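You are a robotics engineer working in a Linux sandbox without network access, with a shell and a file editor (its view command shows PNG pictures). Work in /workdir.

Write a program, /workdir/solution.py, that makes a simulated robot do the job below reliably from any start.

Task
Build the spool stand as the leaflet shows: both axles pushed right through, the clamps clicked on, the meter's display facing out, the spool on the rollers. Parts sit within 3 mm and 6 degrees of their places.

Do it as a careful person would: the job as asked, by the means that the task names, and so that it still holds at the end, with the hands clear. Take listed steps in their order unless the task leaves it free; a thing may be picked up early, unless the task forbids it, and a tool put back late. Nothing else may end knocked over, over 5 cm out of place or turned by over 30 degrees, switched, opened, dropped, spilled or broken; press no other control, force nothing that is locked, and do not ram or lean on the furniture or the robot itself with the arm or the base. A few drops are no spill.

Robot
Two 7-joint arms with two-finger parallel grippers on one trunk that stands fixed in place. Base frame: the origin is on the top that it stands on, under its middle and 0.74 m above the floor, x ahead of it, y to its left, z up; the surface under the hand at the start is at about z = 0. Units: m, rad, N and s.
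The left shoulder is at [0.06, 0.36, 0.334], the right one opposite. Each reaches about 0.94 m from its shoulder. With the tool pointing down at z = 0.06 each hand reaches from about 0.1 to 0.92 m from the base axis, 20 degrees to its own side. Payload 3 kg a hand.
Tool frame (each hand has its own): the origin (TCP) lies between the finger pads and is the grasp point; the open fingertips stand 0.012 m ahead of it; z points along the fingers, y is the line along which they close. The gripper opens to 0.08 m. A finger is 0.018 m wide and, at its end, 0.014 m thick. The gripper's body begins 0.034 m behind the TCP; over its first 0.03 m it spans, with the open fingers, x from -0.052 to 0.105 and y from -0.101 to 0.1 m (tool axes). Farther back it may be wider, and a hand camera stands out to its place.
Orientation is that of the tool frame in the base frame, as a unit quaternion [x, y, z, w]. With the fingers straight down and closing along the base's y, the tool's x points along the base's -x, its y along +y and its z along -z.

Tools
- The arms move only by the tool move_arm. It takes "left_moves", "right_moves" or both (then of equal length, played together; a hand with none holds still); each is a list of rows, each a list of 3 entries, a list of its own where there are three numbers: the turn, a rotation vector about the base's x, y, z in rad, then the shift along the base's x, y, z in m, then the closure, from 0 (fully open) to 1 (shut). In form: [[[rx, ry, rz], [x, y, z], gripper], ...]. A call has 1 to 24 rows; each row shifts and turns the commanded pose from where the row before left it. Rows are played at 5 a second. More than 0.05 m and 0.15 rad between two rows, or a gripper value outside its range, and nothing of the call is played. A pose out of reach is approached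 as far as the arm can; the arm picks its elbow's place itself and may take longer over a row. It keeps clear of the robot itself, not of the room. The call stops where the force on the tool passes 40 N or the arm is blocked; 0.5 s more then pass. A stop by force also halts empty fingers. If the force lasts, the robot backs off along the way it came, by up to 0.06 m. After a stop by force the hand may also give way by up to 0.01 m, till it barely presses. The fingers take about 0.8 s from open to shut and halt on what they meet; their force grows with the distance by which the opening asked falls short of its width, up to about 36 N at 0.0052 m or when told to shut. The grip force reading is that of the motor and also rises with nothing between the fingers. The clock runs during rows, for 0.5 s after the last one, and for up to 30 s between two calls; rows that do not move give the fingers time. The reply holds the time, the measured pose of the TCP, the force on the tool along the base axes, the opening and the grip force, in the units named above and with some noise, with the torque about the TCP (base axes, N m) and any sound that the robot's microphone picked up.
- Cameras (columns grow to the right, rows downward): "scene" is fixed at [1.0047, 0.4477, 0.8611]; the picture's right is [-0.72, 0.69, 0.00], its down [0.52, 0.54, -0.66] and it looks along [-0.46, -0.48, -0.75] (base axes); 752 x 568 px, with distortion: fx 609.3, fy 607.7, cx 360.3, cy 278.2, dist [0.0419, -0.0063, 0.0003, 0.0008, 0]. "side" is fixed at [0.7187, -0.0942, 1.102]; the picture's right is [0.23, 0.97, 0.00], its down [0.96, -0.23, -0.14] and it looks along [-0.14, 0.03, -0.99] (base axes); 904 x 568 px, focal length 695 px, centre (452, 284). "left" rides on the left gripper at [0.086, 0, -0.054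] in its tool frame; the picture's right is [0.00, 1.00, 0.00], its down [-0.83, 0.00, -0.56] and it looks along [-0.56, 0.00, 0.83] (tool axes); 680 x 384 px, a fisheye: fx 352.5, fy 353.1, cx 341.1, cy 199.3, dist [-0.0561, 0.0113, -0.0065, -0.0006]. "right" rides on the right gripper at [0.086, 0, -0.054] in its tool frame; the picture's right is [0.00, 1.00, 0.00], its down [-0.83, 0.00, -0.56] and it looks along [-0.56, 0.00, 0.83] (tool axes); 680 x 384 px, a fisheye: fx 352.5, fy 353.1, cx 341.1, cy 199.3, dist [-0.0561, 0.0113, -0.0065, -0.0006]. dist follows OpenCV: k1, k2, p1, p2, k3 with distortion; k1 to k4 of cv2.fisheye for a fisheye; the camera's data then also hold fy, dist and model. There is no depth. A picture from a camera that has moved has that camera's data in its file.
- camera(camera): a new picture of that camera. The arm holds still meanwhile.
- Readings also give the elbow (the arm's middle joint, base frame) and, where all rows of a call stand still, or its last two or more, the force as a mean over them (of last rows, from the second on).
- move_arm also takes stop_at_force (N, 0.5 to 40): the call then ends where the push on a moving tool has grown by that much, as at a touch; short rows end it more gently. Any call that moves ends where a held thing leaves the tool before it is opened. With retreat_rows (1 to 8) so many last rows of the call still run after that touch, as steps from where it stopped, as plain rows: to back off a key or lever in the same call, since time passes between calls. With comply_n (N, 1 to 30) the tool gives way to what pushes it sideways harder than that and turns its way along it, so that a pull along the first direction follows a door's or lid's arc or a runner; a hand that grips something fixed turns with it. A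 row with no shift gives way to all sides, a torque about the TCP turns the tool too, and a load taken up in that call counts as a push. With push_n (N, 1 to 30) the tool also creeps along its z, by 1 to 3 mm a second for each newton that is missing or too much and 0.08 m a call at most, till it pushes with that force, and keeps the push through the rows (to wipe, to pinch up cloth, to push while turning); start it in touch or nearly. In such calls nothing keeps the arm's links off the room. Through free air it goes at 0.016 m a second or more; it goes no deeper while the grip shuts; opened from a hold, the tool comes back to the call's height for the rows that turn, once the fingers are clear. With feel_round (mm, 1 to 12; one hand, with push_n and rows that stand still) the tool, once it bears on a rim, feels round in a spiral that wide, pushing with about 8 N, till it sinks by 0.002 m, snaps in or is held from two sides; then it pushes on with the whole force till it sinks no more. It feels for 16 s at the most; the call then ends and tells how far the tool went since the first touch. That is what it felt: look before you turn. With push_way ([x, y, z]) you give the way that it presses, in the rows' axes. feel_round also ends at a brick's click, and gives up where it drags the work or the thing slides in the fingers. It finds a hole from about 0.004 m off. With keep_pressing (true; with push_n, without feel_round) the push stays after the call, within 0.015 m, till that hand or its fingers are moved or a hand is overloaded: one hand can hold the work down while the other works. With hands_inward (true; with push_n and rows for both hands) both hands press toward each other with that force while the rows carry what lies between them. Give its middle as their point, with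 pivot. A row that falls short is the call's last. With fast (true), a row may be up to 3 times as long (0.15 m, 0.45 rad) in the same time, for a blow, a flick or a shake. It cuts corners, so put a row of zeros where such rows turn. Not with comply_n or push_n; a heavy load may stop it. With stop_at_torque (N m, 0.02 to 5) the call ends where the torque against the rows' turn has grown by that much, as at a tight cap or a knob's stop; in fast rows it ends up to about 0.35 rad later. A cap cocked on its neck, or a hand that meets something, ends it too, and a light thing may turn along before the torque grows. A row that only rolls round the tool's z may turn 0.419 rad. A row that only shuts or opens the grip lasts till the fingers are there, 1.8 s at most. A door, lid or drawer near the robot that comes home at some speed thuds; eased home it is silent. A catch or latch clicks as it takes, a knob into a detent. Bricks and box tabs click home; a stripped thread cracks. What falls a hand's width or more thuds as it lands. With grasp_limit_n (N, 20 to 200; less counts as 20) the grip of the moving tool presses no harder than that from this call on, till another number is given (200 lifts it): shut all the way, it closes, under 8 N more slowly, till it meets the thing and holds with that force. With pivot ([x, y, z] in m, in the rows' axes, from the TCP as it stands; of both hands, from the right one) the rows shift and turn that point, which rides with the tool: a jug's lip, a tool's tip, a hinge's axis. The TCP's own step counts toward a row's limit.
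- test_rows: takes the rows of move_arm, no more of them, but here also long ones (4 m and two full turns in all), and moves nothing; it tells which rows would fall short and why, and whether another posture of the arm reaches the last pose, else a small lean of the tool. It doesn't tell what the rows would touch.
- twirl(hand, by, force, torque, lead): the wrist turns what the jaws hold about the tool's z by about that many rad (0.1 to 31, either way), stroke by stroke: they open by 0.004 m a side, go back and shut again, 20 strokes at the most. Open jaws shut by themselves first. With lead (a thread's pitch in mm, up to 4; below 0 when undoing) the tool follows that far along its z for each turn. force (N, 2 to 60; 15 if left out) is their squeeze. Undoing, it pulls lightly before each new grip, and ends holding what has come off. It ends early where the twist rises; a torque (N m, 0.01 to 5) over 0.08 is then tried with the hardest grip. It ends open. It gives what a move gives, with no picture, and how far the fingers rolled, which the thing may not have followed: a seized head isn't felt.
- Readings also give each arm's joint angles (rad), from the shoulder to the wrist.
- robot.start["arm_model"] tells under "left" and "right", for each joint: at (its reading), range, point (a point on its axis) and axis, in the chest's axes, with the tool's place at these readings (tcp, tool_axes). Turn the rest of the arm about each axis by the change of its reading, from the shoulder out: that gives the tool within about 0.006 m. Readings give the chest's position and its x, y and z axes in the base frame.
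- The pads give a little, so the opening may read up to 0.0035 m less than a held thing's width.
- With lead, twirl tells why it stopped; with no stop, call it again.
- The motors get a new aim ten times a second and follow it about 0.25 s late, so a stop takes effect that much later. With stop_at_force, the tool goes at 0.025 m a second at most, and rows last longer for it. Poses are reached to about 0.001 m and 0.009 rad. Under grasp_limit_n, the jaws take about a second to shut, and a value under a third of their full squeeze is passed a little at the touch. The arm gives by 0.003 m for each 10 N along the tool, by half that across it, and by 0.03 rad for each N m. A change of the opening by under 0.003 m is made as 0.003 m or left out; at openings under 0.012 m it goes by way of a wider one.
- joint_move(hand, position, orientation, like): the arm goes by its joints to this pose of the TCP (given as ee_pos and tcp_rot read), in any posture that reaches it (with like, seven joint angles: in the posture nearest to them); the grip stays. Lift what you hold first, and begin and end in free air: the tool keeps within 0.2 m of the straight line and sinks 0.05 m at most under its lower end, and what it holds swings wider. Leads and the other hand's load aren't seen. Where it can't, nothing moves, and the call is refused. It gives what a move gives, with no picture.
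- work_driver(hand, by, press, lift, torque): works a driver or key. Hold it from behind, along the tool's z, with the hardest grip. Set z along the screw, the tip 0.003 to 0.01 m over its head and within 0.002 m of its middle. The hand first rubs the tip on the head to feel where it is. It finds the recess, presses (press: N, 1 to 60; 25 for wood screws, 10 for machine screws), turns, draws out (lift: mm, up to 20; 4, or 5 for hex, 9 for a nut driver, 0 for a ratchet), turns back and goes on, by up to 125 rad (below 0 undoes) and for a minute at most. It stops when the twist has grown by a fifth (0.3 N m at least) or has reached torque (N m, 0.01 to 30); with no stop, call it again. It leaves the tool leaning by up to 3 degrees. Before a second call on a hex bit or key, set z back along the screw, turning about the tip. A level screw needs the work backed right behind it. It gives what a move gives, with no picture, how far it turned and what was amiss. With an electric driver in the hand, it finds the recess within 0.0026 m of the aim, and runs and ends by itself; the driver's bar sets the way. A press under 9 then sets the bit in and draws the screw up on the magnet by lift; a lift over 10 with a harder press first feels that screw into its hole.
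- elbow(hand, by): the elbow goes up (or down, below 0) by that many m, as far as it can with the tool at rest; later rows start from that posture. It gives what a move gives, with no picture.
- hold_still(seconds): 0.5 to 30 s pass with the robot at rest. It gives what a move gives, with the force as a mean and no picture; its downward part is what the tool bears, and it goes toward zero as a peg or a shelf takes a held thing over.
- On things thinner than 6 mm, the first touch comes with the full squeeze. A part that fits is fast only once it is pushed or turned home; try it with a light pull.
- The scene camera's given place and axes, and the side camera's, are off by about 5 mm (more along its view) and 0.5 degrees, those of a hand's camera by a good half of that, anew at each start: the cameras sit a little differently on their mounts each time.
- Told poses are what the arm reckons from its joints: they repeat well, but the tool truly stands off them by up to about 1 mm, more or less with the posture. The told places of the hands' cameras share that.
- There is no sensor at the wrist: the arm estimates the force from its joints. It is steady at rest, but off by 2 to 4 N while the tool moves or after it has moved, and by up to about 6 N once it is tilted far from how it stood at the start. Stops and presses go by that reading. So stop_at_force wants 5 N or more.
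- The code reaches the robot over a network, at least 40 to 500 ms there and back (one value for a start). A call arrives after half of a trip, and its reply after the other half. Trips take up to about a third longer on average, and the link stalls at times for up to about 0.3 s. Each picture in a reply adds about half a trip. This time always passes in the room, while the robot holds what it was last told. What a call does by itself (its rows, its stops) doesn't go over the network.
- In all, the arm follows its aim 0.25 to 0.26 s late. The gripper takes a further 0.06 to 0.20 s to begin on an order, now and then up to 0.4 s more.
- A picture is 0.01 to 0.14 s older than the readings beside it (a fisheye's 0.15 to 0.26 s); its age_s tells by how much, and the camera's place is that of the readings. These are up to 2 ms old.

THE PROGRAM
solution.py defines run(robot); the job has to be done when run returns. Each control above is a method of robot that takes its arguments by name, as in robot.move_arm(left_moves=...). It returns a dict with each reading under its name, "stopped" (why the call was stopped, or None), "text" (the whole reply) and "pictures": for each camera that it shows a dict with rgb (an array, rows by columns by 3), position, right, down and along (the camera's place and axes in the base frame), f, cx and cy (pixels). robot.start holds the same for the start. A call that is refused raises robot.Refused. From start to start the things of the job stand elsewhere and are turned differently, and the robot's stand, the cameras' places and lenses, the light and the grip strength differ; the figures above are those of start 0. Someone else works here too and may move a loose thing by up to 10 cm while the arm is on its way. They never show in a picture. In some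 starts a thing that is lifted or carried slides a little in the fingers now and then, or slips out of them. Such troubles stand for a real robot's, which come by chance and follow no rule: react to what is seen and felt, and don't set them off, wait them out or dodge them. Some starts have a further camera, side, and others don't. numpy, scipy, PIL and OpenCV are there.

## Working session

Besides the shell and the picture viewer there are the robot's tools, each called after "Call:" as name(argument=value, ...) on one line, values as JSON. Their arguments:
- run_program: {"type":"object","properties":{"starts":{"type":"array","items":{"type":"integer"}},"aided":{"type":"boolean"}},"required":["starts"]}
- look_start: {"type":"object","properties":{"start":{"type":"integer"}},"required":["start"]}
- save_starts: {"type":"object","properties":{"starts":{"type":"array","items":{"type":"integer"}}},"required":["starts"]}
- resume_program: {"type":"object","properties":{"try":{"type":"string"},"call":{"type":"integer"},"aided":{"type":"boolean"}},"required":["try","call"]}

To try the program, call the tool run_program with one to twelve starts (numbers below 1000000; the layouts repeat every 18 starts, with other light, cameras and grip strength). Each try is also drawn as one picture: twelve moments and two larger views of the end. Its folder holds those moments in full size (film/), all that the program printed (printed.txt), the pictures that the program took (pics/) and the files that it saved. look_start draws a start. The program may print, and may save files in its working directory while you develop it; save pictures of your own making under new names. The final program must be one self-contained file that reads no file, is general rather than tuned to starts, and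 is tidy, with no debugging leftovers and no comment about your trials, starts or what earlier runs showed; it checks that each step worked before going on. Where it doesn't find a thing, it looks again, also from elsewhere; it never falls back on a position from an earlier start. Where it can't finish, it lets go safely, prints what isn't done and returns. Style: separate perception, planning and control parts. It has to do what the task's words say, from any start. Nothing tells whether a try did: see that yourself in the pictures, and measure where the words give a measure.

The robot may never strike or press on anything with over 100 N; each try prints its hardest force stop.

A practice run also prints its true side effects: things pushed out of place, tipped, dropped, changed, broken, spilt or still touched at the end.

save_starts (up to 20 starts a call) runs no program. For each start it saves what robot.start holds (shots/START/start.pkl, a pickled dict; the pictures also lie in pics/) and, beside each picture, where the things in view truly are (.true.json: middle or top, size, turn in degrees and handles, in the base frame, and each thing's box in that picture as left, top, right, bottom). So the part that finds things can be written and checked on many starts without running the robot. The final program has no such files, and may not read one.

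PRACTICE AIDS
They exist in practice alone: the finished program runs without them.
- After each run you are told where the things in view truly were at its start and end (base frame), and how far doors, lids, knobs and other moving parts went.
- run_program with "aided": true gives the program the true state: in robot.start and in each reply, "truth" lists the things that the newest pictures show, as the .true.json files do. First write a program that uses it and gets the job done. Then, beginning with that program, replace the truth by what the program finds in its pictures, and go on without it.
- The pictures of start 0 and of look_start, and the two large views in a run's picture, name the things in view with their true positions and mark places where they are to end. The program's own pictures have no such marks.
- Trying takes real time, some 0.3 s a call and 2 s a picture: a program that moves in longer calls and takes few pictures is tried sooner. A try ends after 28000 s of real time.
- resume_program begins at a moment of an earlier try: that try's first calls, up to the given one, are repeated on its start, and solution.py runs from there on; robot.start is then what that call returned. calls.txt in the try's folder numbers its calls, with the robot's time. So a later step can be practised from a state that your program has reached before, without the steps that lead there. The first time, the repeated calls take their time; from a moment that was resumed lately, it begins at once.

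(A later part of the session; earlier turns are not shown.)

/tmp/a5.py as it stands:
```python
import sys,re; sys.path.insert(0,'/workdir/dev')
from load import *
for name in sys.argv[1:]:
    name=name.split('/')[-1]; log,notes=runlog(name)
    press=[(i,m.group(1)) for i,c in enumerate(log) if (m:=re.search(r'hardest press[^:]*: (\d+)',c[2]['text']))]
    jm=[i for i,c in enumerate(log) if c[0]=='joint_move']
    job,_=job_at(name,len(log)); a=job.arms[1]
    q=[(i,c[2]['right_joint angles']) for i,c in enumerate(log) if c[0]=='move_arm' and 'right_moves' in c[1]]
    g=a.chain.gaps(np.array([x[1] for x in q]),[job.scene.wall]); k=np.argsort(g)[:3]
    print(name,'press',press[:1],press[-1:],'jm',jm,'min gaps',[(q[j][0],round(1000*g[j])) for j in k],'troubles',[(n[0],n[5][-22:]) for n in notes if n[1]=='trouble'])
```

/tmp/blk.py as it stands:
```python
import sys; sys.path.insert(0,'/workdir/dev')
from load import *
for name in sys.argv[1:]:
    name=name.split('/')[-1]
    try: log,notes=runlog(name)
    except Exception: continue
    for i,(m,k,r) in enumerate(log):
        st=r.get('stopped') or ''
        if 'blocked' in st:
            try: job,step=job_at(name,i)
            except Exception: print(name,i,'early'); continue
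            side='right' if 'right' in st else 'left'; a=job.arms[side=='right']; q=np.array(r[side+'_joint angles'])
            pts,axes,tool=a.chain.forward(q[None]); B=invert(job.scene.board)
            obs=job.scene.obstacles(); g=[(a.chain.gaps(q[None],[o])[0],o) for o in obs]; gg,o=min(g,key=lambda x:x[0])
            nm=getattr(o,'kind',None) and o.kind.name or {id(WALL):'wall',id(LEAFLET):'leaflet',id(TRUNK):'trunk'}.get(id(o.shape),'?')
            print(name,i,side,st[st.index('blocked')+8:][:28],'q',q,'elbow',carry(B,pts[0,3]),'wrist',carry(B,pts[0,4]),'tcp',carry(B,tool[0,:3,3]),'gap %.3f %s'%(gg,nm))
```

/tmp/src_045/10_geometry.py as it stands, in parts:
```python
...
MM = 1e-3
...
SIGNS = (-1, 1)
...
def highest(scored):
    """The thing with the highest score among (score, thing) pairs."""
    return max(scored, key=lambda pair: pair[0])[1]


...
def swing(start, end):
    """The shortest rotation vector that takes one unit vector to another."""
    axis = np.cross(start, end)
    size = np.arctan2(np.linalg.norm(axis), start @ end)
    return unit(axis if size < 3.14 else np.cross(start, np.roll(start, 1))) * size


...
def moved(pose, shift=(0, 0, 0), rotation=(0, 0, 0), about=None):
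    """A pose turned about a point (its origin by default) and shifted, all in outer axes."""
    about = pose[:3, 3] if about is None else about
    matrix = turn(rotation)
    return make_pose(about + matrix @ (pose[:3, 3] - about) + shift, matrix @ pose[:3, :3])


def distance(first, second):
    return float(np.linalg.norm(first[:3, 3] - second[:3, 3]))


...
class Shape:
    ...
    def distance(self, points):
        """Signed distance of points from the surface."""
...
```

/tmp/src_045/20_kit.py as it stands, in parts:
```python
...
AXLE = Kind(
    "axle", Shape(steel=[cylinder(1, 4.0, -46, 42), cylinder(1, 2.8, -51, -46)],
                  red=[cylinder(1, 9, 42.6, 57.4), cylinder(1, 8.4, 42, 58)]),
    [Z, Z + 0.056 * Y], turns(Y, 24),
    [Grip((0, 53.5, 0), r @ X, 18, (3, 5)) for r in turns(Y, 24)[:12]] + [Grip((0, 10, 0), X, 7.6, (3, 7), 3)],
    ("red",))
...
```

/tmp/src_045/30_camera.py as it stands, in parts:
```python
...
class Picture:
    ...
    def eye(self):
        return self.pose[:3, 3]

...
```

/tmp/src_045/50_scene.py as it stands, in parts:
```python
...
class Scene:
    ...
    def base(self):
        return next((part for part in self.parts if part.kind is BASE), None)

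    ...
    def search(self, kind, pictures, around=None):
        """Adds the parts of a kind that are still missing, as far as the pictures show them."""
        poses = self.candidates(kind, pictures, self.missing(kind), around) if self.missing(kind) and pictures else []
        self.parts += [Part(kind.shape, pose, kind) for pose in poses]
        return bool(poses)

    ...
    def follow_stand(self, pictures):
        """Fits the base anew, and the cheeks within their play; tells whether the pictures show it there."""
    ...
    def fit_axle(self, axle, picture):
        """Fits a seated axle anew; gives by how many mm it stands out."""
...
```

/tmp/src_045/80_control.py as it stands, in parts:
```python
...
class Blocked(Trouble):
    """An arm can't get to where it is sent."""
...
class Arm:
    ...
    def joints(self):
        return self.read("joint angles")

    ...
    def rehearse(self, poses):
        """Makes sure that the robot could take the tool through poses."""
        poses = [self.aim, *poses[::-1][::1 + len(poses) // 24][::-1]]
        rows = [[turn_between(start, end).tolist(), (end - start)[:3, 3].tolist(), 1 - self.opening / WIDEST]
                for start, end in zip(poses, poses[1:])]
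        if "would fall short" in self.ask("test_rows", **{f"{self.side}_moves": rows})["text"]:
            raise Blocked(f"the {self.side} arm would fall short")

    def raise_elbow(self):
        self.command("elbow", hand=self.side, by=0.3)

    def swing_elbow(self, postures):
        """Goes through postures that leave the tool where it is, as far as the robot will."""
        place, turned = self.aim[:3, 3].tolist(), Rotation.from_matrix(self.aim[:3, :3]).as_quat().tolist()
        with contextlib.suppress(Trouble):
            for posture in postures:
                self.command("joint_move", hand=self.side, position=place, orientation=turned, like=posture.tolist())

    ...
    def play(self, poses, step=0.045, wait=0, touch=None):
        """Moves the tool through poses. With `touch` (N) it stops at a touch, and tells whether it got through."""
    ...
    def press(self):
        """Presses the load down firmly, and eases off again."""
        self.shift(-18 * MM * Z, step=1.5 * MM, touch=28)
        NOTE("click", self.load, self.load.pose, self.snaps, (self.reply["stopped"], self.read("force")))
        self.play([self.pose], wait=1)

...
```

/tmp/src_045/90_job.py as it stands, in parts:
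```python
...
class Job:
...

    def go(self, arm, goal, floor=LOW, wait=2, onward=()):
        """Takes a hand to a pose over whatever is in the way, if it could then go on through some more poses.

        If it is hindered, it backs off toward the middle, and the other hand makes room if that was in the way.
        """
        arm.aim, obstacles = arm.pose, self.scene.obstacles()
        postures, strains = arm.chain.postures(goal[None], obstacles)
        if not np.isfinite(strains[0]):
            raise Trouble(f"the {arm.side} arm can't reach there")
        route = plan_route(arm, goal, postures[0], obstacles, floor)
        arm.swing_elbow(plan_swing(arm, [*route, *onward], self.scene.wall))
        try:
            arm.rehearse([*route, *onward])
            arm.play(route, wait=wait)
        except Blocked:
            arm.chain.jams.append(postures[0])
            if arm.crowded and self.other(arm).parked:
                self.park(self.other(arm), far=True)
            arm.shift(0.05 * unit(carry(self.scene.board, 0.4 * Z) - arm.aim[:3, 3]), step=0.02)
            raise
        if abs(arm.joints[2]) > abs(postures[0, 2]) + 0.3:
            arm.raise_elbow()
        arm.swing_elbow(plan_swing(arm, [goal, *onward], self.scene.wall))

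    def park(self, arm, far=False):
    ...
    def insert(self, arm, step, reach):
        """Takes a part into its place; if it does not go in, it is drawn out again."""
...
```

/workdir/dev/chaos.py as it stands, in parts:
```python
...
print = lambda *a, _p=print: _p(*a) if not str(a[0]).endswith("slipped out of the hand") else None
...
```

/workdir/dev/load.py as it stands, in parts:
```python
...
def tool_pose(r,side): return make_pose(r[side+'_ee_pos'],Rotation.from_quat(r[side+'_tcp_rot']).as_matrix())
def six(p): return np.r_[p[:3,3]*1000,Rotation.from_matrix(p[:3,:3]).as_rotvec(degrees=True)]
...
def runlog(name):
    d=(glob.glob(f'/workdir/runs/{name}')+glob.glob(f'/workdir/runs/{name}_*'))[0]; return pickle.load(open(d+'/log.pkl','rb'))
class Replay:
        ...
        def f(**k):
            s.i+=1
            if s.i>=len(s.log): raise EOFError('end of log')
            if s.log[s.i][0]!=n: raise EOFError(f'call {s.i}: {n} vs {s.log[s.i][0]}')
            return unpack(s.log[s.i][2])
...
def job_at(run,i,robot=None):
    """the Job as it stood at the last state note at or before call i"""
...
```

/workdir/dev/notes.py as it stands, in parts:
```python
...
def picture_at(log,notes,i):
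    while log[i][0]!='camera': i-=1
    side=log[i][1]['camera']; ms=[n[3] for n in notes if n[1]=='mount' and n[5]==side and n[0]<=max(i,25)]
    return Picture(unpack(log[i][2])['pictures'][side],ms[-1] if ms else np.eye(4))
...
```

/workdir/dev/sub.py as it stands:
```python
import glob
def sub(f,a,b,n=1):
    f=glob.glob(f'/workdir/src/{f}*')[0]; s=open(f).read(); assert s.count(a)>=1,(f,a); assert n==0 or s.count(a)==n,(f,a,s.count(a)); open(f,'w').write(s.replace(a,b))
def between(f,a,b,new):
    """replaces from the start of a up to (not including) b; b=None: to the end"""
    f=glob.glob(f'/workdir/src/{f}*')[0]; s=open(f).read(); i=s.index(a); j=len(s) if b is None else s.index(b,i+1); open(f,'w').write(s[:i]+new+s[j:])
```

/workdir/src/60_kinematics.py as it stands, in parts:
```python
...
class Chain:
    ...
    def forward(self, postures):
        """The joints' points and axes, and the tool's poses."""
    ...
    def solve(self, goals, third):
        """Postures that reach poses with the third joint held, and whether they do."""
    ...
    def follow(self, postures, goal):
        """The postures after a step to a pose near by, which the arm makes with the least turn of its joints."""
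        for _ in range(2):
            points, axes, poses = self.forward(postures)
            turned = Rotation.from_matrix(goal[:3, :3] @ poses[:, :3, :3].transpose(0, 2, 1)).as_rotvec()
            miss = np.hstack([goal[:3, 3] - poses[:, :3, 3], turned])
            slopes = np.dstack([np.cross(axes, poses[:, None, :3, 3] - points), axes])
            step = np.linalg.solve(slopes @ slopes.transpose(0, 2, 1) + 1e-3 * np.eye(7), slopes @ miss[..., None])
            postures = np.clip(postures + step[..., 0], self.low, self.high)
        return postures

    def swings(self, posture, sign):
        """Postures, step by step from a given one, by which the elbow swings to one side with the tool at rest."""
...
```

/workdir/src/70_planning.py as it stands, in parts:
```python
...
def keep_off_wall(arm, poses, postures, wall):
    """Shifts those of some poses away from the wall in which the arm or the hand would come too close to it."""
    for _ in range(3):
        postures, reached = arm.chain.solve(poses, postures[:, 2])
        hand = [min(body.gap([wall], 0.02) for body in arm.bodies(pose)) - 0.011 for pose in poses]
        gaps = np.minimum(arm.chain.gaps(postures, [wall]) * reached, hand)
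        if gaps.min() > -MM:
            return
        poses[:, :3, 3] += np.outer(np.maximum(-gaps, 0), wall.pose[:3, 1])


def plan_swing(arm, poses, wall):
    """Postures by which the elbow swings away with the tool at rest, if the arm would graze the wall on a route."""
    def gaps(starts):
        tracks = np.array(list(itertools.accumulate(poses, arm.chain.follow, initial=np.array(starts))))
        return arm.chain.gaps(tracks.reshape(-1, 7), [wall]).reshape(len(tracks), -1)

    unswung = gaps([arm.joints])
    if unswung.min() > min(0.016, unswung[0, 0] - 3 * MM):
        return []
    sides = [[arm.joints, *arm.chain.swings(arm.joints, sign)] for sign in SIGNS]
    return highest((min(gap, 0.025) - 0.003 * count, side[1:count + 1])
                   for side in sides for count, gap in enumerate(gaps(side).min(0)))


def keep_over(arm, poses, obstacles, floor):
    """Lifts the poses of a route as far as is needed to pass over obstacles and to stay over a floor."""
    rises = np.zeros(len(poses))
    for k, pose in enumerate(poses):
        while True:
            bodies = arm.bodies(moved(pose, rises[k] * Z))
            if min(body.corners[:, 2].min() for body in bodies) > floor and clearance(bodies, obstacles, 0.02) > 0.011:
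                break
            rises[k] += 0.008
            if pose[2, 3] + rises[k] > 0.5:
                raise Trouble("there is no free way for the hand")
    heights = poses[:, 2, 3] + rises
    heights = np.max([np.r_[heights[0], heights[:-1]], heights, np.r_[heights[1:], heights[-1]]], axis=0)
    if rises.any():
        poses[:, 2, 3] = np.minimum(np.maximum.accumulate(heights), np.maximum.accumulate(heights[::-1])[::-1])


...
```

```bash
cd /workdir; export OMP_NUM_THREADS=1; python /tmp/blk.py runs/046* | cut -c1-230; python /tmp/a5.py runs/046* | cut -c1-420; for r in 48 49; do python dev/notes.py 046_start$r 600:2000 axle shove drop click | grep -v "confirm\|misfit\|load\|held\|found\|push\|seated" | cut -c1-110 | tail -22; echo; done
```

```text
046_start87 923 right (forearm on something outsid q [ 2.42 -0.59 -2.24  2.19 -0.36  1.15  0.2 ] elbow [-0.21 -0.4   0.57] wrist [ 0.05 -0.25  0.31] tcp [ 0.01 -0.21  0.1 ] gap -0.013 wall
046_start87 934 right (upper arm on something outs q [ 2.32 -1.53 -1.82  2.22 -0.06  0.41  0.25] elbow [-0.15 -0.48  0.33] wrist [-0.   -0.13  0.23] tcp [0.03 0.09 0.18] gap -0.030 wall
046_start87 935 right (upper arm on something outs q [ 2.32 -1.53 -1.82  2.22 -0.06  0.4   0.25] elbow [-0.15 -0.48  0.33] wrist [-0.   -0.13  0.23] tcp [0.03 0.09 0.18] gap -0.030 wall
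046_start87 948 right (forearm on something outsid q [ 2.47 -1.06 -2.03  2.1   0.28  0.7   0.16] elbow [-0.15 -0.43  0.46] wrist [ 0.05 -0.15  0.25] tcp [0.05 0.04 0.13] gap -0.027 wall
046_start87 949 right  the commanded pose is now t q [ 2.39 -0.99 -1.94  2.15  0.31  0.72  0.21] elbow [-0.16 -0.44  0.48] wrist [ 0.04 -0.15  0.3 ] tcp [0.04 0.03 0.17] gap -0.037 wall
046_start87 954 right (forearm on something outsid q [ 2.49 -0.72 -2.27  2.02  0.17  1.23  0.91] elbow [-0.18 -0.4   0.54] wrist [ 0.09 -0.24  0.31] tcp [ 0.03 -0.11  0.13] gap -0.015 wall
046_start210 press [] [] jm [] min gaps [(337, 18), (787, 26), (341, 26)] troubles [(70, 'lipped out of the hand'), (157, 'lipped out of the hand'), (335, 'lipped out of the hand'), (401, 'e roller did not go in'), (426, 'e roller did not go in'), (517, 'lipped out of the hand'), (584, 'p has slid in the hand'), (698, 'lipped out of the hand'), (766, 'lipped out of the hand'), (806, 'l has slid in the hand')]
046_start37 press [] [] jm [305] min gaps [(655, 19), (428, 20), (408, 21)] troubles [(66, 'lipped out of the hand'), (304, 'lipped out of the hand'), (421, 'lipped out of the hand'), (538, 'lipped out of the hand'), (690, 'er is not where it was'), (733, 'he meter did not go in')]
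046_start45 press [] [] jm [280, 557, 558, 743, 744] min gaps [(282, 10), (283, 10), (372, 19)] troubles [(42, 'lipped out of the hand'), (106, 'artridge did not go in'), (279, 'lipped out of the hand'), (364, 'lipped out of the hand'), (396, 'er is not where it was'), (422, 'er is not where it was'), (624, 'o roller is to be seen'), (774, 'er is not where it was')]
046_start48 press [] [] jm [286, 287, 453, 513, 551] min gaps [(455, 6), (554, 11), (702, 19)] troubles [(127, 'lipped out of the hand'), (325, 'lipped out of the hand'), (424, 'lipped out of the hand'), (452, 'ay to get at the clamp'), (512, 'ay to get at the clamp'), (550, 'lipped out of the hand'), (817, 'lipped out of the hand'), (911, 'er is not where it was'), (950, 'lipped out of the hand'), (1032, 'r has slid
046_start49 press [] [] jm [576, 618] min gaps [(1200, 21), (1201, 22), (608, 24)] troubles [(43, 'lipped out of the hand'), (102, 'lipped out of the hand'), (347, 'lipped out of the hand'), (388, 'hand missed the roller'), (450, 'lipped out of the hand'), (563, ' hand missed the clamp'), (575, 'lipped out of the hand'), (697, 'lipped out of the hand'), (741, 'p has slid in the hand'), (771, 'he clamp did not go in')
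046_start87 press [(923, '43')] [(1340, '78')] jm [154, 174, 175, 842, 843, 844, 845, 860, 861, 862, 863, 872, 873, 874, 894, 913, 919, 920, 932, 936, 937, 938, 939, 940, 941, 950, 951, 952, 956, 957, 979, 980] min gaps [(949, -37), (935, -29), (934, -29)] troubles [(35, 'ge is not where it was'), (101, 'lipped out of the hand'), (162, 'lipped out of the hand'), (341, 'lipped out of the hand'), (416, 'le is not where
796 click clamp  1 (stopped in row 11 (left hand): the force on the tool changed [1.  1.2 1.3]) 
803 axle axle  0.68 (0.89 0.75 0.07) 
803 axle axle  0.91 (0.54 0.16 0.11) 
817 drop clamp  0 0 
867 click clamp  1 (stopped in row 10 (right hand): the force on the tool change [1.8 0.9 1.4]) 
874 axle axle  0.86 (0.85 0.49 0.12) 
874 axle axle  0.98 (0.53 0.23 0.05) 
874 shove   0 ([538.5  64.1  60.2   0.3 180.    0. ] [-0.   -0.01  0.  ]) 
884 axle axle  0.89 (0.69 0.30 0.07) 
884 axle axle  0.94 (0.07 0.18 0.01) 
950 drop meter  0 0 
1149 drop spool  0 0 
1182 shove   0 ([ 415.1  423.9   37.1   -0.  -155.    -0. ] [-0.   -0.05 -0.  ]) 

672 click clamp  1 (stopped in row 11 (right hand): the force on the tool change [-1.  -2.2  0.9]) 
682 axle axle  0.78 (0.92 0.39 0.03) 
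682 axle axle  0.82 (0.77 0.45 0.08) 
697 drop clamp  0 0 
768 click clamp  1 (stopped in row 11 (right hand): the force on the tool change [0.  0.5 3.7]) 
780 click clamp  1 (stopped in row 11 (right hand): the force on the tool change [1.3 0.2 3.5]) 
809 click clamp  2 (stopped in row 11 (right hand): the force on the tool change [-0.9  0.1  3.1]) 
820 axle axle  0.87 (0.79 0.41 0.10) 
820 axle axle  0.80 (1.51 0.48 0.15) 
820 shove   0 ([541.9  65.   59.9   0.6 180.    0. ] [-0.   -0.01 -0.  ]) 
829 axle axle  0.94 (0.65 0.19 0.04) 
829 axle axle  0.98 (0.36 0.07 0.05) 
843 drop guide  0 0 
944 drop spool  0 0 
```

```bash
cd /workdir; export OMP_NUM_THREADS=1; cat > /tmp/a6.py <<'E'
import sys,re; sys.path.insert(0,'/workdir/dev')
from load import *
name,lo,hi=sys.argv[1],int(sys.argv[2]),int(sys.argv[3])
log,notes=runlog(name); job,step=job_at(name,hi); a=job.arms[1]; wall=[job.scene.wall]
for i in range(lo,hi+1):
    m,k,r=log[i]
    if 'right_joint angles' not in r or m in('test_rows','camera') or 'left_moves' in k or k.get('hand')=='left': continue
    if m=='move_arm' and len(k['right_moves'])<10 and not r['stopped'] or m=='joint_move' and log[i+1][0]=='joint_move': continue
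    q=np.array(r['right_joint angles']); p=tool_pose(r,'right'); x=re.search(r'hardest press[^:]*: (\d+)',r['text'])
    print(i,m[:5],q,p[:3,3],'gap %.0f'%(1000*a.chain.gaps(q[None],wall)[0]),x.group(1) if x else '',(r.get('stopped') or '')[:10])
E
python /tmp/a6.py 046_start87 825 1000
```

```text
827 move_ [-0.1  -0.41 -0.14  2.84 -0.1   0.8  -0.16] [ 0.38 -0.44  0.2 ] gap 51  
830 move_ [ 0.1  -0.43 -0.41  2.82 -0.38  0.73 -1.57] [ 0.4  -0.47  0.22] gap 26  
831 elbow [ 0.1  -0.43 -0.41  2.82 -0.38  0.73 -1.57] [ 0.4  -0.47  0.22] gap 26  
834 move_ [ 0.18  0.11 -0.5   2.74  0.78  0.55 -1.03] [ 0.4  -0.46  0.08] gap 28  
835 elbow [ 0.18  0.11 -0.5   2.74  0.78  0.55 -1.03] [ 0.4  -0.46  0.08] gap 28  
845 joint [ 0.88  0.29 -1.17  2.7   1.01  0.73 -1.2 ] [ 0.4  -0.46  0.08] gap 54  
847 move_ [ 0.88  0.11 -0.61  2.37 -0.48  1.31 -0.52] [ 0.45 -0.35  0.19] gap 156  
848 elbow [ 0.88  0.11 -0.61  2.37 -0.48  1.31 -0.52] [ 0.45 -0.35  0.19] gap 156  
851 move_ [ 0.4   0.36 -0.67  2.41  0.61  0.9  -0.82] [ 0.46 -0.45  0.08] gap 42  
852 elbow [ 0.2   0.31 -0.48  2.42  0.52  0.86 -0.76] [ 0.46 -0.45  0.08] gap 31  
863 joint [ 0.81  0.61 -1.07  2.36  0.89  1.11 -1.  ] [ 0.47 -0.45  0.08] gap 75  
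865 move_ [ 1.68  0.62 -1.41  2.37  0.01  1.2  -0.93] [ 0.46 -0.34  0.19] gap 183  
866 elbow [ 1.    0.14 -0.72  2.35 -0.45  1.31 -0.53] [ 0.46 -0.34  0.19] gap 167  
869 move_ [ 0.51  0.22 -0.71  2.61  0.32  0.71 -1.55] [ 0.41 -0.44  0.08] gap 64  
870 elbow [ 0.51  0.22 -0.71  2.61  0.32  0.71 -1.55] [ 0.41 -0.44  0.08] gap 64  
874 joint [ 0.96  0.42 -1.11  2.58  0.64  0.81 -1.78] [ 0.41 -0.44  0.08] gap 91  
876 move_ [ 2.04  0.69 -2.3   2.7   0.55  0.94 -2.8 ] [ 0.42 -0.47  0.27] gap 34  
877 elbow [ 2.57  0.5  -2.84  2.73  0.12  0.83 -2.46] [ 0.42 -0.47  0.27] gap 33  
880 move_ [ 1.99  0.56 -2.24  2.4   0.52  1.26 -0.74] [ 0.48 -0.41  0.33] gap 97  
882 elbow [ 2.49  0.44 -2.62  2.47  0.24  1.06 -0.29] [ 0.48 -0.4   0.33] gap 100  
885 move_ [ 2.16 -0.11 -2.18  1.68 -0.09  1.4  -0.01] [ 0.64 -0.4   0.45] gap 88  
886 elbow [ 2.16 -0.1  -2.19  1.68 -0.09  1.4  -0.01] [ 0.64 -0.4   0.45] gap 88  
891 move_ [ 2.05  0.01 -2.21  2.4  -0.06  1.17 -0.12] [ 0.45 -0.43  0.2 ] gap 61  
892 elbow [ 2.05  0.01 -2.21  2.4  -0.06  1.17 -0.12] [ 0.45 -0.43  0.2 ] gap 61  
894 joint [ 2.05  0.01 -2.21  2.4  -0.06  1.17 -0.12] [ 0.45 -0.43  0.2 ] gap 61  
896 move_ [ 2.4  -0.49 -2.25  2.06 -0.57  1.61 -0.05] [ 0.49 -0.38  0.17] gap 3  
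897 elbow [ 2.79 -0.36 -2.68  2.08 -0.42  1.52 -0.19] [ 0.49 -0.38  0.17] gap 66  
900 move_ [ 2.24  0.48 -2.39  2.8   0.43  0.82 -1.08] [ 0.4  -0.44  0.2 ] gap 83  
902 elbow [ 2.57  0.43 -2.75  2.84  0.14  0.77 -0.85] [ 0.39 -0.44  0.2 ] gap 72  
905 move_ [ 2.25  0.29 -2.39  2.59  0.27  1.19 -1.53] [ 0.4  -0.4   0.21] gap 81  
906 move_ [ 2.22  0.55 -2.39  2.83  0.42  0.75 -2.12] [ 0.4  -0.46  0.22] gap 66  
907 elbow [ 2.53  0.45 -2.74  2.84  0.14  0.7  -1.91] [ 0.4  -0.46  0.22] gap 65  
910 move_ [ 2.07 -0.07 -2.26  2.87 -1.35  0.48 -2.23] [ 0.36 -0.42  0.07] gap 62  
912 elbow [ 2.07 -0.07 -2.26  2.87 -1.35  0.48 -2.23] [ 0.36 -0.42  0.07] gap 62  
913 joint [ 2.07 -0.07 -2.26  2.87 -1.35  0.48 -2.23] [ 0.36 -0.42  0.07] gap 62  
920 joint [ 2.37 -0.14 -2.63  2.83 -1.46  0.48 -2.21] [ 0.36 -0.44  0.05] gap 38  
922 move_ [ 2.28 -0.43 -2.09  2.47 -0.87  1.12 -0.45] [ 0.44 -0.34  0.09] gap 16  
923 move_ [ 2.42 -0.59 -2.24  2.19 -0.36  1.15  0.2 ] [ 0.49 -0.27  0.1 ] gap -13 43 stopped in
926 move_ [ 2.86 -1.39 -1.94  1.55 -0.23  1.15  1.38] [0.51 0.11 0.12] gap 93 43 
928 elbow [ 2.85 -1.72 -1.78  1.46 -0.22  1.1   1.48] [0.51 0.15 0.12] gap 59 43 
932 joint [ 2.76 -1.6  -1.81  1.6  -0.11  1.09  1.47] [0.51 0.12 0.16] gap 98 43 
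934 move_ [ 2.32 -1.53 -1.82  2.22 -0.06  0.41  0.25] [0.51 0.03 0.18] gap -30 43 stopped in
935 move_ [ 2.32 -1.53 -1.82  2.22 -0.06  0.4   0.25] [0.51 0.03 0.18] gap -30 43 stopped in
941 joint [ 2.58 -0.88 -2.06  2.13  1.09  0.74 -0.5 ] [0.51 0.03 0.18] gap 13 43 
943 move_ [ 2.6  -0.91 -2.23  1.81 -0.22  1.42  0.62] [ 0.53 -0.17  0.1 ] gap -2 43 
945 elbow [ 2.85 -0.95 -2.6   1.57  0.16  1.72  0.4 ] [ 0.53 -0.19  0.09] gap 34 43 
948 move_ [ 2.47 -1.06 -2.03  2.1   0.28  0.7   0.16] [ 0.53 -0.02  0.13] gap -27 78 stopped in
949 move_ [ 2.39 -0.99 -1.94  2.15  0.31  0.72  0.21] [ 0.52 -0.02  0.17] gap -37 78 stopped in
952 joint [ 2.62 -0.68 -2.18  2.12  0.76  0.88 -0.08] [ 0.52 -0.03  0.17] gap 26 78 
954 move_ [ 2.49 -0.72 -2.27  2.02  0.17  1.23  0.91] [ 0.51 -0.17  0.13] gap -15 78 stopped in
957 joint [ 2.47 -0.63 -2.2   2.04  0.24  1.27  0.94] [ 0.5  -0.15  0.18] gap -5 78 
959 move_ [ 2.79 -1.24 -1.96  1.97  0.67  0.25  0.87] [0.52 0.14 0.13] gap 79 78 
961 elbow [ 2.85 -1.13 -2.03  1.94  0.91  0.33  0.72] [0.52 0.14 0.13] gap 84 78 
964 move_ [ 2.83 -1.18 -2.02  1.94  0.89  0.38  0.75] [0.52 0.14 0.13] gap 76 78 
965 elbow [ 2.85 -1.15 -2.04  1.93  0.95  0.41  0.72] [0.52 0.14 0.13] gap 75 78 
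980 joint [ 2.72 -0.78 -2.21  2.07  1.15  0.75  0.64] [0.54 0.02 0.16] gap 43 78 
982 move_ [ 0.41 -0.46 -0.44  2.56 -0.07  0.88  0.08] [ 0.49 -0.36  0.32] gap 67 78 
984 elbow [ 0.35 -0.41 -0.42  2.47 -0.19  1.06  0.06] [ 0.48 -0.4   0.33] gap 70 78 
```

```bash
cd /workdir; export OMP_NUM_THREADS=1; cat > /tmp/a7.py <<'E'
import sys; sys.path.insert(0,'/workdir/dev')
from load import *
def case(name,i,before=None):
    log,notes=runlog(name); job,_=job_at(name,i); wall=job.scene.wall
    j=i-1
    while log[j][0] in('joint_move','test_rows','camera'): j-=1
    while log[i][0]!='test_rows': i+=1
    k=log[i][1]; side='left' if 'left_moves' in k else 'right'; a=job.arms[side=='right']; a.reply=log[j][2]; a.aim=a.pose; poses=[a.aim]
    for rot,sh,_ in k[side+'_moves']: poses.append(moved(poses[-1],np.array(sh),np.array(rot)))
    return a,poses,wall,log,i
if __name__=='__main__':
  for name,i in (('046_start87',842),('046_start87',860),('046_start87',872),('045_start208',458)):
    a,poses,wall,log,i=case(name,i)
    T=np.array(list(itertools.accumulate(poses,a.chain.follow,initial=a.joints[None])))[1:,0]; g=a.chain.gaps(T,[wall]); f=a.chain.forward(T)[2]
    print(name,i,log[i][2]['text'][:60])
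    for n in range(0,len(T),3): print('  ',T[n],poses[n][:3,3],'g %.0f err %.0f'%(1000*g[n],1000*distance(f[n],poses[n])))
    print('  end',T[-1],'actual',log[i+1][2].get(a.side+'_joint angles'))
E
python /tmp/a7.py
```

```text
046_start87 846 every row is in reach
   [ 0.17  0.12 -0.49  2.73  0.76  0.56 -1.03] [ 0.4  -0.46  0.08] g 27 err 0
   [ 0.29 -0.18 -0.64  2.66  0.2   0.92 -0.71] [ 0.41 -0.44  0.18] g -0 err 0
   [ 0.39 -0.04 -0.55  2.51  0.05  1.11 -0.78] [ 0.42 -0.41  0.18] g 56 err 0
   [ 0.49  0.06 -0.45  2.41 -0.2   1.21 -0.7 ] [ 0.44 -0.38  0.18] g 126 err 0
   [ 0.62  0.1  -0.35  2.36 -0.51  1.33 -0.5 ] [ 0.45 -0.35  0.19] g 148 err 0
  end [ 0.62  0.1  -0.35  2.36 -0.51  1.33 -0.5 ] actual [0.878, 0.112, -0.613, 2.367, -0.485, 1.312, -0.517]
046_start87 864 every row is in reach
   [ 0.19  0.32 -0.47  2.4   0.5   0.88 -0.74] [ 0.47 -0.45  0.08] g 30 err 0
   [ 0.31  0.1  -0.52  2.34  0.17  1.19 -0.63] [ 0.46 -0.43  0.18] g 46 err 0
   [ 0.42  0.14 -0.44  2.3  -0.08  1.28 -0.65] [ 0.46 -0.39  0.18] g 115 err 0
   [ 0.56  0.12 -0.35  2.32 -0.39  1.33 -0.55] [ 0.46 -0.35  0.19] g 144 err 0
  end [ 0.61  0.12 -0.32  2.35 -0.49  1.33 -0.49] actual [1.682, 0.625, -1.414, 2.374, 0.014, 1.203, -0.93]
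046_start87 875 every row is in reach
   [ 0.51  0.22 -0.71  2.61  0.33  0.71 -1.55] [ 0.41 -0.44  0.08] g 64 err 0
   [ 0.68 -0.24 -0.99  2.62 -0.11  0.93 -1.53] [ 0.42 -0.45  0.18] g 1 err 0
   [ 0.59 -0.48 -0.93  2.66 -0.34  0.94 -1.77] [ 0.42 -0.46  0.23] g -22 err 0
   [ 0.5  -0.65 -0.77  2.69 -0.62  0.98 -1.91] [ 0.42 -0.47  0.27] g -13 err 0
  end [ 0.5  -0.65 -0.77  2.69 -0.62  0.98 -1.91] actual [2.042, 0.691, -2.304, 2.702, 0.552, 0.944, -2.796]
045_start208 458 every row is in reach
   [ 0.5   1.43 -0.2   0.43  0.52  2.02  0.44] [ 0.61 -0.01  0.07] g 61 err 0
   [ 0.31  1.73 -0.14  0.1   0.67  2.47  0.77] [ 0.6  -0.05  0.17] g -1 err 145
   [ 0.22  1.73 -0.1   0.1   0.73  2.59  0.86] [ 0.58 -0.11  0.18] g 12 err 110
   [ 0.14  1.73 -0.09  0.1   0.76  2.7   0.85] [ 0.56 -0.17  0.19] g 23 err 95
   [ 0.14  1.73 -0.21  0.1   0.66  2.87  0.46] [ 0.54 -0.22  0.23] g 25 err 120
   [-0.35  1.18 -0.73  0.48  1.88  3.12  0.65] [ 0.52 -0.28  0.27] g -109 err 296
   [ 2.71 -1.73  2.86  0.1   2.86 -0.2   1.64] [ 0.5  -0.34  0.3 ] g -86 err 596
   [ 2.86 -0.66  1.68  3.04  2.77  0.27 -3.65] [ 0.48 -0.4   0.33] g -124 err 680
  end [ 2.57 -0.79 -2.69  3.04  2.15 -0.2  -2.27] actual [0.41, -0.419, -0.475, 2.461, -0.206, 1.072, 0.068]
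```

```bash
cd /workdir; export OMP_NUM_THREADS=1; cat > /tmp/e4.py <<'E'
import sys; sys.path.insert(0,'/workdir/dev')
from sub import *
sub('60','''        for _ in range(2):
            points, axes, poses = self.forward(postures)
            turned''','''        for _ in range(3):
            points, axes, poses = self.forward(postures)
            turned''')
sub('60','''            step = np.linalg.solve(slopes @ slopes.transpose(0, 2, 1) + 1e-3 * np.eye(7), slopes @ miss[..., None])
            postures = np.clip(postures + step[..., 0], self.low, self.high)
''','''            step = np.linalg.solve(slopes @ slopes.transpose(0, 2, 1) + 3e-3 * np.eye(7), slopes @ miss[..., None])
            postures = np.clip(postures + step[..., 0] / np.maximum(1, 4 * np.abs(step).max(1)), self.low, self.high)
''')
between('70','def plan_swing','def keep_over','''def plan_swing(arm, poses, wall):
    """Postures by which the elbow swings with the tool at rest, so that the arm then gets through some poses clear of
    the wall and with its shoulder not turned over; None if it would still graze the wall."""
    def foresee(starts):
        tracks = np.array(list(itertools.accumulate(poses, arm.chain.follow, initial=np.array(starts))))
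        return zip(arm.chain.gaps(tracks.reshape(-1, 7), [wall]).reshape(len(tracks), -1).min(0), abs(tracks[-1, :, 2]))

    present = arm.chain.gaps(arm.joints[None], [wall])[0] - 3 * MM
    if all(gap > min(0.016, present) and third < 0.9 for gap, third in foresee([arm.joints])):
        return []
    sides = [[arm.joints, *arm.chain.swings(arm.joints, sign)] for sign in SIGNS]
    gap, postures = highest(
        (min(gap, 0.025) - 0.002 * count - 0.04 * np.clip(third - 0.7, 0, 0.6), (gap, side[1:count + 1]))
        for side in sides for count, (gap, third) in enumerate(foresee(side)))
    return postures if gap > min(-0.008, present) else None


''')
E
python /tmp/e4.py; cat > /tmp/a4.py <<'E'
import sys; sys.path.insert(0,'/workdir/dev')
from load import *
errs=[]
for name in sys.argv[1:]:
    name=name.split('/')[-1]; log,notes=runlog(name)
    job,_=job_at(name,len(log)); wall=job.scene.wall; last=log[0][2]; out=[]; n=0; T=0; dev=0
    for i,(m,k,r) in enumerate(log):
        if 'right_joint angles' in r and m not in('test_rows','camera'):
            now=r
            if m!='joint_move' or log[i+1][0] not in('joint_move','test_rows'): last=r
        if m=='test_rows':
            side='left' if 'left_moves' in k else 'right'; a=job.arms[side=='right']; a.reply=last; a.aim=a.pose; poses=[a.aim]
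            for rot,sh,_ in k[side+'_moves']: poses.append(moved(poses[-1],np.array(sh),np.array(rot)))
            t=time.time(); sw=plan_swing(a,poses,wall); T+=time.time()-t; n+=1
            def g(q):
                tr=np.array(list(itertools.accumulate(poses,a.chain.follow,initial=q[None])))[:,0]; return '%.0f/%.1f'%(1000*a.chain.gaps(tr,[wall]).min(),tr[-1,2])
            nxt=[c for c in log[i+1:i+7]]; nxt=nxt[:next((j for j,c in enumerate(nxt) if c[0]=='test_rows'),9)]
            blk=any('blocked' in (c[2].get('stopped') or '') for c in nxt)
            if sw:
                qs=np.array([a.joints,*sw]); f=a.chain.forward(np.r_[qs,(qs[1:]+qs[:-1])/2])[2]; dev=max(dev,np.linalg.norm(f[:,:3,3]-f[0,:3,3],axis=1).max())
            if sw or sw is None or blk: out.append('%d%s%s %s %s>%s'%(i,side[0],' BLK' if blk else '','REFUSE' if sw is None else len(sw),g(a.joints),g(sw[-1]) if sw else ''))
    print(name[:3]+name[9:],n,'%.1fs dev %.1f'%(T,1000*dev),' | '.join(out))
E
python /tmp/a4.py runs/045* runs/046_start{87,48} runs/042_start{38,49} runs/039_start{45,48} runs/037_start87 runs/034_start{72,73,74,75,76,77,88}| cut -c1-800
```

```text
045208 82 1.3s dev 1.8 458r 2 -8/-0.2>61/-2.2
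045209 67 1.0s dev 0.0 
045210 86 1.3s dev 2.3 222r BLK 4 -34/-0.8>112/-2.4
045211 130 1.9s dev 0.0 
04538 68 1.1s dev 0.2 238r 1 15/-0.4>31/-0.3
04549 84 1.3s dev 1.6 359r 2 15/-0.6>28/-0.2
04687 286 5.2s dev 2.8 155r 1 6/0.3>30/0.1 | 176r 2 2/0.6>23/0.1 | 846r 4 -1/-0.3>10/0.6 | 875r 5 -17/-0.7>21/0.2 | 895r 6 -2/-2.2>59/-0.8 | 909r 6 36/-2.6>63/-1.0 | 921r BLK REFUSE -54/-2.3> | 925r 1 5/-2.0>41/-2.0 | 933r BLK REFUSE -118/-1.8> | 942r 6 -57/-2.5>10/-2.6 | 947r BLK REFUSE -57/-2.2> | 953r BLK 3 -60/-2.4>-21/-2.6 | 958r 2 -24/-2.0>40/-2.1 | 981r 2 -110/-0.5>32/-2.1
04648 308 4.9s dev 1.6 288r 2 14/-0.6>27/-0.2 | 454r 1 7/-0.4>25/-0.2 | 514r 1 13/-0.4>28/-0.2 | 552r 2 3/-0.4>32/-0.1
04238 238 4.0s dev 2.1 212r BLK 3 -42/0.4>25/-0.1 | 219r 4 -11/0.2>35/-0.1 | 227r 3 -2/1.0>32/0.7 | 715r 1 12/0.5>38/0.3 | 732r 1 12/0.2>33/-0.0 | 994r 2 -3/1.3>39/0.5 | 1151r 1 81/1.0>88/0.7
04249 135 2.3s dev 0.4 156r BLK 3 -27/0.3>41/-0.2 | 166r 3 -2/0.1>32/-0.0 | 173r 2 6/1.0>29/0.7
03945 337 6.6s dev 1.9 46r 2 8/-0.7>24/-0.3 | 263r 1 13/0.2>34/-0.0 | 266r BLK 3 -33/0.6>28/-0.1 | 273r BLK 6 -45/0.4>9/-0.6 | 279r BLK 3 -19/0.4>27/-0.1 | 288r BLK 3 -16/0.4>28/-0.1 | 297r BLK 4 -35/0.3>6/-0.6 | 306r BLK 6 -35/0.3>16/-0.6 | 316r BLK 6 -33/0.3>17/-0.7 | 325r BLK 6 -33/0.3>17/-0.7 | 335r BLK 6 -32/0.3>18/-0.7 | 376r 1 6/-0.1>24/-0.2 | 397r BLK 3 -27/-0.0>30/-0.5 | 505r 4 -25/-0.2>34/-0.9 | 920r 3 -28/-0.7>27/-0.0 | 958r 1 3/-0.5>35/-0.3 | 1014r 2 7/-0.7>24/-0.3 | 1243r 1 16/-0.5>23/-0.3 | 1338r 1 59/1.0>61/0.7
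03948 237 3.9s dev 1.7 45r 2 6/-0.7>24/-0.3 | 226r 1 8/0.2>29/0.1 | 349r 2 -11/0.7>42/0.5 | 359r BLK 3 -50/0.7>42/0.0 | 362r 2 -16/0.8>41/0.4 | 692r 1 4/-0.1>22/-0.2 | 788r 2 14/-0.6>27/-0.2 | 843r 2 10/-0.6>26/-0.2
03787 107 2.0s dev 1.2 438r 2 62/-1.3>94/-0.7 | 455r 1 80/-1.1>94/-0.7 | 471r 2 69/-1.2>94/-0.6 | 485r 1 83/-1.0>95/-0.7 | 489r 1 65/-0.9>65/-0.7 | 502r BLK 2 -102/-1.6>93/-0.6 | 506r 4 -6/-1.1>99/-0.7 | 521r 2 -8/-1.0>50/-0.7
03472 64 0.9s dev 0.0 
03473 67 0.9s dev 0.0 
03474 62 1.0s dev 0.0 
03475 70 1.2s dev 1.2 429r 1 6/-0.7>20/-0.4
03476 64 1.0s dev 0.0 
03477 74 1.1s dev 0.0 
03488 115 1.8s dev 0.0 
```

```bash
cd /workdir; export OMP_NUM_THREADS=1; cat > /tmp/e5.py <<'E'
import sys; sys.path.insert(0,'/workdir/dev')
from sub import *
between('70','def plan_swing','def keep_over','''def plan_swing(arm, poses, wall):
    """Postures by which the elbow swings with the tool at rest, so that the arm then gets through some poses clear of
    the wall and without turning its shoulder over; None if there is no such swing."""
    def foresee(starts):
        tracks = np.array(list(itertools.accumulate(poses, arm.chain.follow, initial=np.array(starts))))
        gaps = arm.chain.gaps(tracks.reshape(-1, 7), [wall]).reshape(len(tracks), -1).min(0)
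        thirds = np.abs(tracks[-1, :, 2])
        return zip(np.where(thirds < 1.4 + np.pi * (abs(arm.joints[2]) > 1.2), gaps, -np.inf), thirds)

    present = arm.chain.gaps(arm.joints[None], [wall])[0] - 3 * MM
    if all(gap > min(0.016, present) and third < 0.9 for gap, third in foresee([arm.joints])):
        return []
    sides = [[arm.joints, *arm.chain.swings(arm.joints, sign)] for sign in SIGNS]
    gap, postures = highest(
        (min(gap, 0.025) - 0.002 * count - 0.04 * np.clip(third - 0.7, 0, 0.6), (gap, side[1:count + 1]))
        for side in sides for count, (gap, third) in enumerate(foresee(side)))
    return postures if gap > min(-0.008, present) else None


''')
sub('90','''        arm.swing_elbow(plan_swing(arm, [*route, *onward], self.scene.wall))
        try:
            arm.rehearse(''','''        try:
            self.mind_elbow(arm, [*route, *onward])
            arm.rehearse(''')
sub('90','''        arm.swing_elbow(plan_swing(arm, [goal, *onward], self.scene.wall))
''','''        if onward:
            self.mind_elbow(arm, onward)
''')
sub('90','''    def go(self, arm, goal''','''    def mind_elbow(self, arm, poses):
        """Swings an elbow as far as the way through some poses asks for."""
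        postures = plan_swing(arm, poses, self.scene.wall)
        if postures is None:
            raise Blocked(f"the {arm.side} arm would graze the wall")
        arm.swing_elbow(postures)

    def go(self, arm, goal''')
E
python /tmp/e5.py; sed -n 26,75p src/90_job.py;  python /tmp/a4.py runs/045_start{208,210} runs/046_start{87,37,45,49,210} runs/042_start{36,37,40,42,45,83} runs/039_start{36,37,38,39,40,42,49,80,83,106} | cut -c1-600
```

```text
        self.vain_hunts = dict.fromkeys(KINDS, 0)
        self.shoves = {kind: [] for kind in KINDS}
        self.dead_ends = 0

    def other(self, arm):
        return self.arms[arm is self.arms[0]]

    def mind_elbow(self, arm, poses):
        """Swings an elbow as far as the way through some poses asks for."""
        postures = plan_swing(arm, poses, self.scene.wall)
        if postures is None:
            raise Blocked(f"the {arm.side} arm would graze the wall")
        arm.swing_elbow(postures)

    def go(self, arm, goal, floor=LOW, wait=2, onward=()):
        """Takes a hand to a pose over whatever is in the way, if it could then go on through some more poses.

        If it is hindered, it backs off toward the middle, and the other hand makes room if that was in the way.
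        """
        arm.aim, obstacles = arm.pose, self.scene.obstacles()
        postures, strains = arm.chain.postures(goal[None], obstacles)
        if not np.isfinite(strains[0]):
            raise Trouble(f"the {arm.side} arm can't reach there")
        route = plan_route(arm, goal, postures[0], obstacles, floor)
        try:
            self.mind_elbow(arm, [*route, *onward])
            arm.rehearse([*route, *onward])
            arm.play(route, wait=wait)
        except Blocked:
            arm.chain.jams.append(postures[0])
            if arm.crowded and self.other(arm).parked:
                self.park(self.other(arm), far=True)
            arm.shift(0.05 * unit(carry(self.scene.board, 0.4 * Z) - arm.aim[:3, 3]), step=0.02)
            raise
        if abs(arm.joints[2]) > abs(postures[0, 2]) + 0.3:
            arm.raise_elbow()
        if onward:
            self.mind_elbow(arm, onward)

    def park(self, arm, far=False):
        """Clears a hand away to its own side."""
        if far or not arm.parked:
            arm.parked, place = False, np.add((0.48, 0.42 if arm.side == "left" else -0.40, 0.33), far * FURTHER)
            self.go(arm, make_pose(place, DOWN), HIGH, wait=0)
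            arm.parked = True

    # Looking

    def look_at(self, target, far, arms=None, **wishes):
        """A picture of a point from above, by an empty hand."""
045208 82 1.4s dev 0.0 
045210 86 1.5s dev 0.0 222r BLK REFUSE -34/-0.8>
04687 286 5.4s dev 2.8 155r 1 6/0.3>30/0.1 | 176r 2 2/0.6>23/0.1 | 846r 4 -1/-0.3>10/0.6 | 875r 5 -17/-0.7>21/0.2 | 895r 6 -2/-2.2>59/-0.8 | 909r 6 36/-2.6>63/-1.0 | 921r BLK REFUSE -54/-2.3> | 925r 1 5/-2.0>41/-2.0 | 933r BLK REFUSE -118/-1.8> | 942r 6 -57/-2.5>10/-2.6 | 947r BLK REFUSE -57/-2.2> | 953r BLK 3 -60/-2.4>-21/-2.6 | 958r 2 -24/-2.0>40/-2.1 | 981r 2 -110/-0.5>32/-2.1
04637 157 2.2s dev 0.6 306r 1 14/-0.5>33/-0.3
04645 204 3.2s dev 0.8 281r 1 8/-0.7>29/-0.5 | 463l 1 262/1.0>262/0.7 | 559r 2 13/-0.6>27/-0.2 | 745r 2 15/-0.6>27/-0.2
04649 365 5.7s dev 0.8 577r 1 3/-0.7>27/-0.5 | 619r 2 4/1.2>61/0.7 | 1279l 2 289/-1.0>289/-0.6
046210 155 2.2s dev 0.0 
04236 175 2.5s dev 1.1 513r 2 15/-0.6>27/-0.2
04237 256 3.7s dev 1.8 258r 1 6/-0.6>27/-0.4 | 282r 2 13/-0.6>27/-0.2
04240 122 2.2s dev 1.0 121r 4 12/-0.4>22/0.5
04242 162 2.5s dev 0.7 457r 1 13/-0.5>31/-0.4 | 815r REFUSE -9/-0.1>
04245 110 1.7s dev 0.0 
04283 173 2.8s dev 0.8 341r 1 145/0.9>139/0.7
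03936 96 1.5s dev 1.1 178r 1 16/-0.8>17/-0.6 | 513r 1 8/0.2>35/-0.0
03937 102 1.4s dev 1.0 664r 3 -30/-0.1>-7/-0.7
03938 296 4.1s dev 1.3 216r 1 9/0.8>43/0.5
03939 137 2.1s dev 1.8 630r 2 62/1.1>62/0.6
03940 181 2.4s dev 0.1 451r 3 -1/-0.7>26/-0.2
03942 215 3.2s dev 0.4 46r 2 13/-0.6>27/-0.2
03949 202 2.9s dev 0.9 397r 1 55/-1.1>72/-0.9 | 627r 4 -7/-0.5>25/0.3 | 657r 1 11/-0.2>13/0.0 | 706r 1 15/0.3>44/0.1
03980 298 4.0s dev 0.8 609r 2 11/-0.6>25/-0.3 | 793l 1 240/1.0>240/0.7
03983 187 2.4s dev 0.4 85r 1 13/0.1>18/-0.2
039106 220 3.2s dev 2.1 414l 2 91/1.2>91/0.6
```

```bash
cd /workdir; export OMP_NUM_THREADS=1; python - <<'E'
import sys; sys.path.insert(0,'/workdir/dev')
from sub import *
sub('90','''            arm.play(route, wait=wait)
        except Blocked:''','''            arm.play(route, wait=wait)
            if abs(arm.joints[2]) > abs(postures[0, 2]) + 0.3:
                arm.raise_elbow()
            self.mind_elbow(arm, onward)
        except Blocked:''')
sub('90','''            raise
        if abs(arm.joints[2]) > abs(postures[0, 2]) + 0.3:
            arm.raise_elbow()
        if onward:
            self.mind_elbow(arm, onward)
''','''            raise
''')
sub('90','''        postures = plan_swing(arm, poses, self.scene.wall)
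''','''        postures = plan_swing(arm, poses, self.scene.wall) if poses else []
''')
E
cat > /tmp/a8.py <<'E'
import sys; sys.path.insert(0,'/workdir/dev')
from load import *
from notes import picture_at
for name,lo in (('046_start48',870),('046_start49',815)):
    log,notes=runlog(name); print(name,[(n[0],n[1][:4],(n[5] if n[1]=='trouble' else n[2] or '')[-18:]) for n in notes if n[0]>lo and n[1] in('trouble','drop','shove')])
    for n in notes:
        if n[0]>lo and n[1]=='stand' and n[4]>0.5:
            job,_=job_at(name,n[0]); s=job.scene; pic=picture_at(log,notes,n[0]); s.follow_stand([pic])
            print(n[0],six(s.base.pose)[[0,1,5]],['%.1f'%s.fit_axle(p,pic) for p in s.seated if p.kind is AXLE],end='; ')
    print()
E
python /tmp/a8.py
```

```text
046_start48 [(874, 'shov', ''), (911, 'trou', 's not where it was'), (950, 'drop', 'meter'), (950, 'trou', 'ed out of the hand'), (1032, 'trou', 's slid in the hand'), (1063, 'trou', 's not where it was'), (1149, 'drop', 'spool'), (1149, 'trou', 'ed out of the hand'), (1182, 'shov', ''), (1229, 'trou', 's slid in the hand'), (1290, 'trou', 'pool did not go in'), (1330, 'trou', 'pool did not go in'), (1341, 'trou', 's not where it was')]
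871 [499.4  -10.14  -0.2 ] ['1.1', '0.1']; 874 [498.49 -10.52  -0.17] ['0.8', '0.5']; 884 [498.53 -10.66  -0.15] ['0.7', '0.2']; 898 [500.22 -10.46  -0.23] ['0.8', '0.1']; 902 [499.98 -10.27  -0.15] ['0.1', '0.6']; 905 [500.15 -10.41  -0.11] ['0.7', '0.1']; 955 [499.67  -8.94  -0.07] ['0.7', '-0.4']; 1052 [500.18  -9.27  -0.03] ['-0.1', '-0.2']; 1118 [499.68  -9.47  -0.51] ['-0.2', '-0.4']; 1124 [499.83  -9.37  -0.37] ['-0.1', '-0.1']; 1127 [499.38  -9.53  -0.35] ['-0.0', '-0.3']; 1132 [500.44  -8.08  -0.27] ['0.8', '-0.2']; 1250 [500.56  -8.1   -0.22] ['0.1', '-4.1']; 1254 [500.56  -8.1   -0.22] ['-0.8', '-1.6']; 1294 [500.69  -8.57  -0.14] ['-0.1', '-3.4']; 1382 [500.68  -8.58  -0.13] ['1.9', '-0.1']; 1390 [500.68  -8.58  -0.13] ['1.9', '-0.1']; 1393 [499.89 -10.02   0.09] ['3.1', '-0.5']; 
046_start49 [(820, 'shov', ''), (843, 'drop', 'guide'), (843, 'trou', 'ed out of the hand'), (944, 'drop', 'spool'), (944, 'trou', 'ed out of the hand'), (1126, 'trou', 'pool is to be seen'), (1304, 'trou', 'pool is to be seen'), (1474, 'trou', 'pool is to be seen')]
820 [500.91 -10.44  -0.4 ] ['0.8', '1.5']; 829 [500.85 -10.34  -0.43] ['0.7', '0.4']; 846 [500.26 -12.43  -0.33] ['0.5', '0.2']; 887 [499.77 -12.12  -0.42] ['0.4', '0.0']; 891 [499.74 -12.    -0.44] ['0.3', '-0.0']; 894 [500.02 -12.33  -0.39] ['0.4', '-0.1']; 915 [500.48  -9.35  -0.44] ['0.1', '0.1']; 923 [500.45  -9.43  -0.47] ['-0.1', '0.0']; 926 [500.72  -9.55  -0.39] ['-0.1', '0.0']; 931 [498.17 -10.53  -0.4 ] ['0.4', '0.0']; 950 [501.54 -12.28  -0.28] ['-0.1', '-0.0']; 1132 [501.9  -11.64  -0.24] ['1.3', '1.6']; 1309 [501.36 -10.52  -0.45] ['1.4', '2.7']; 
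```

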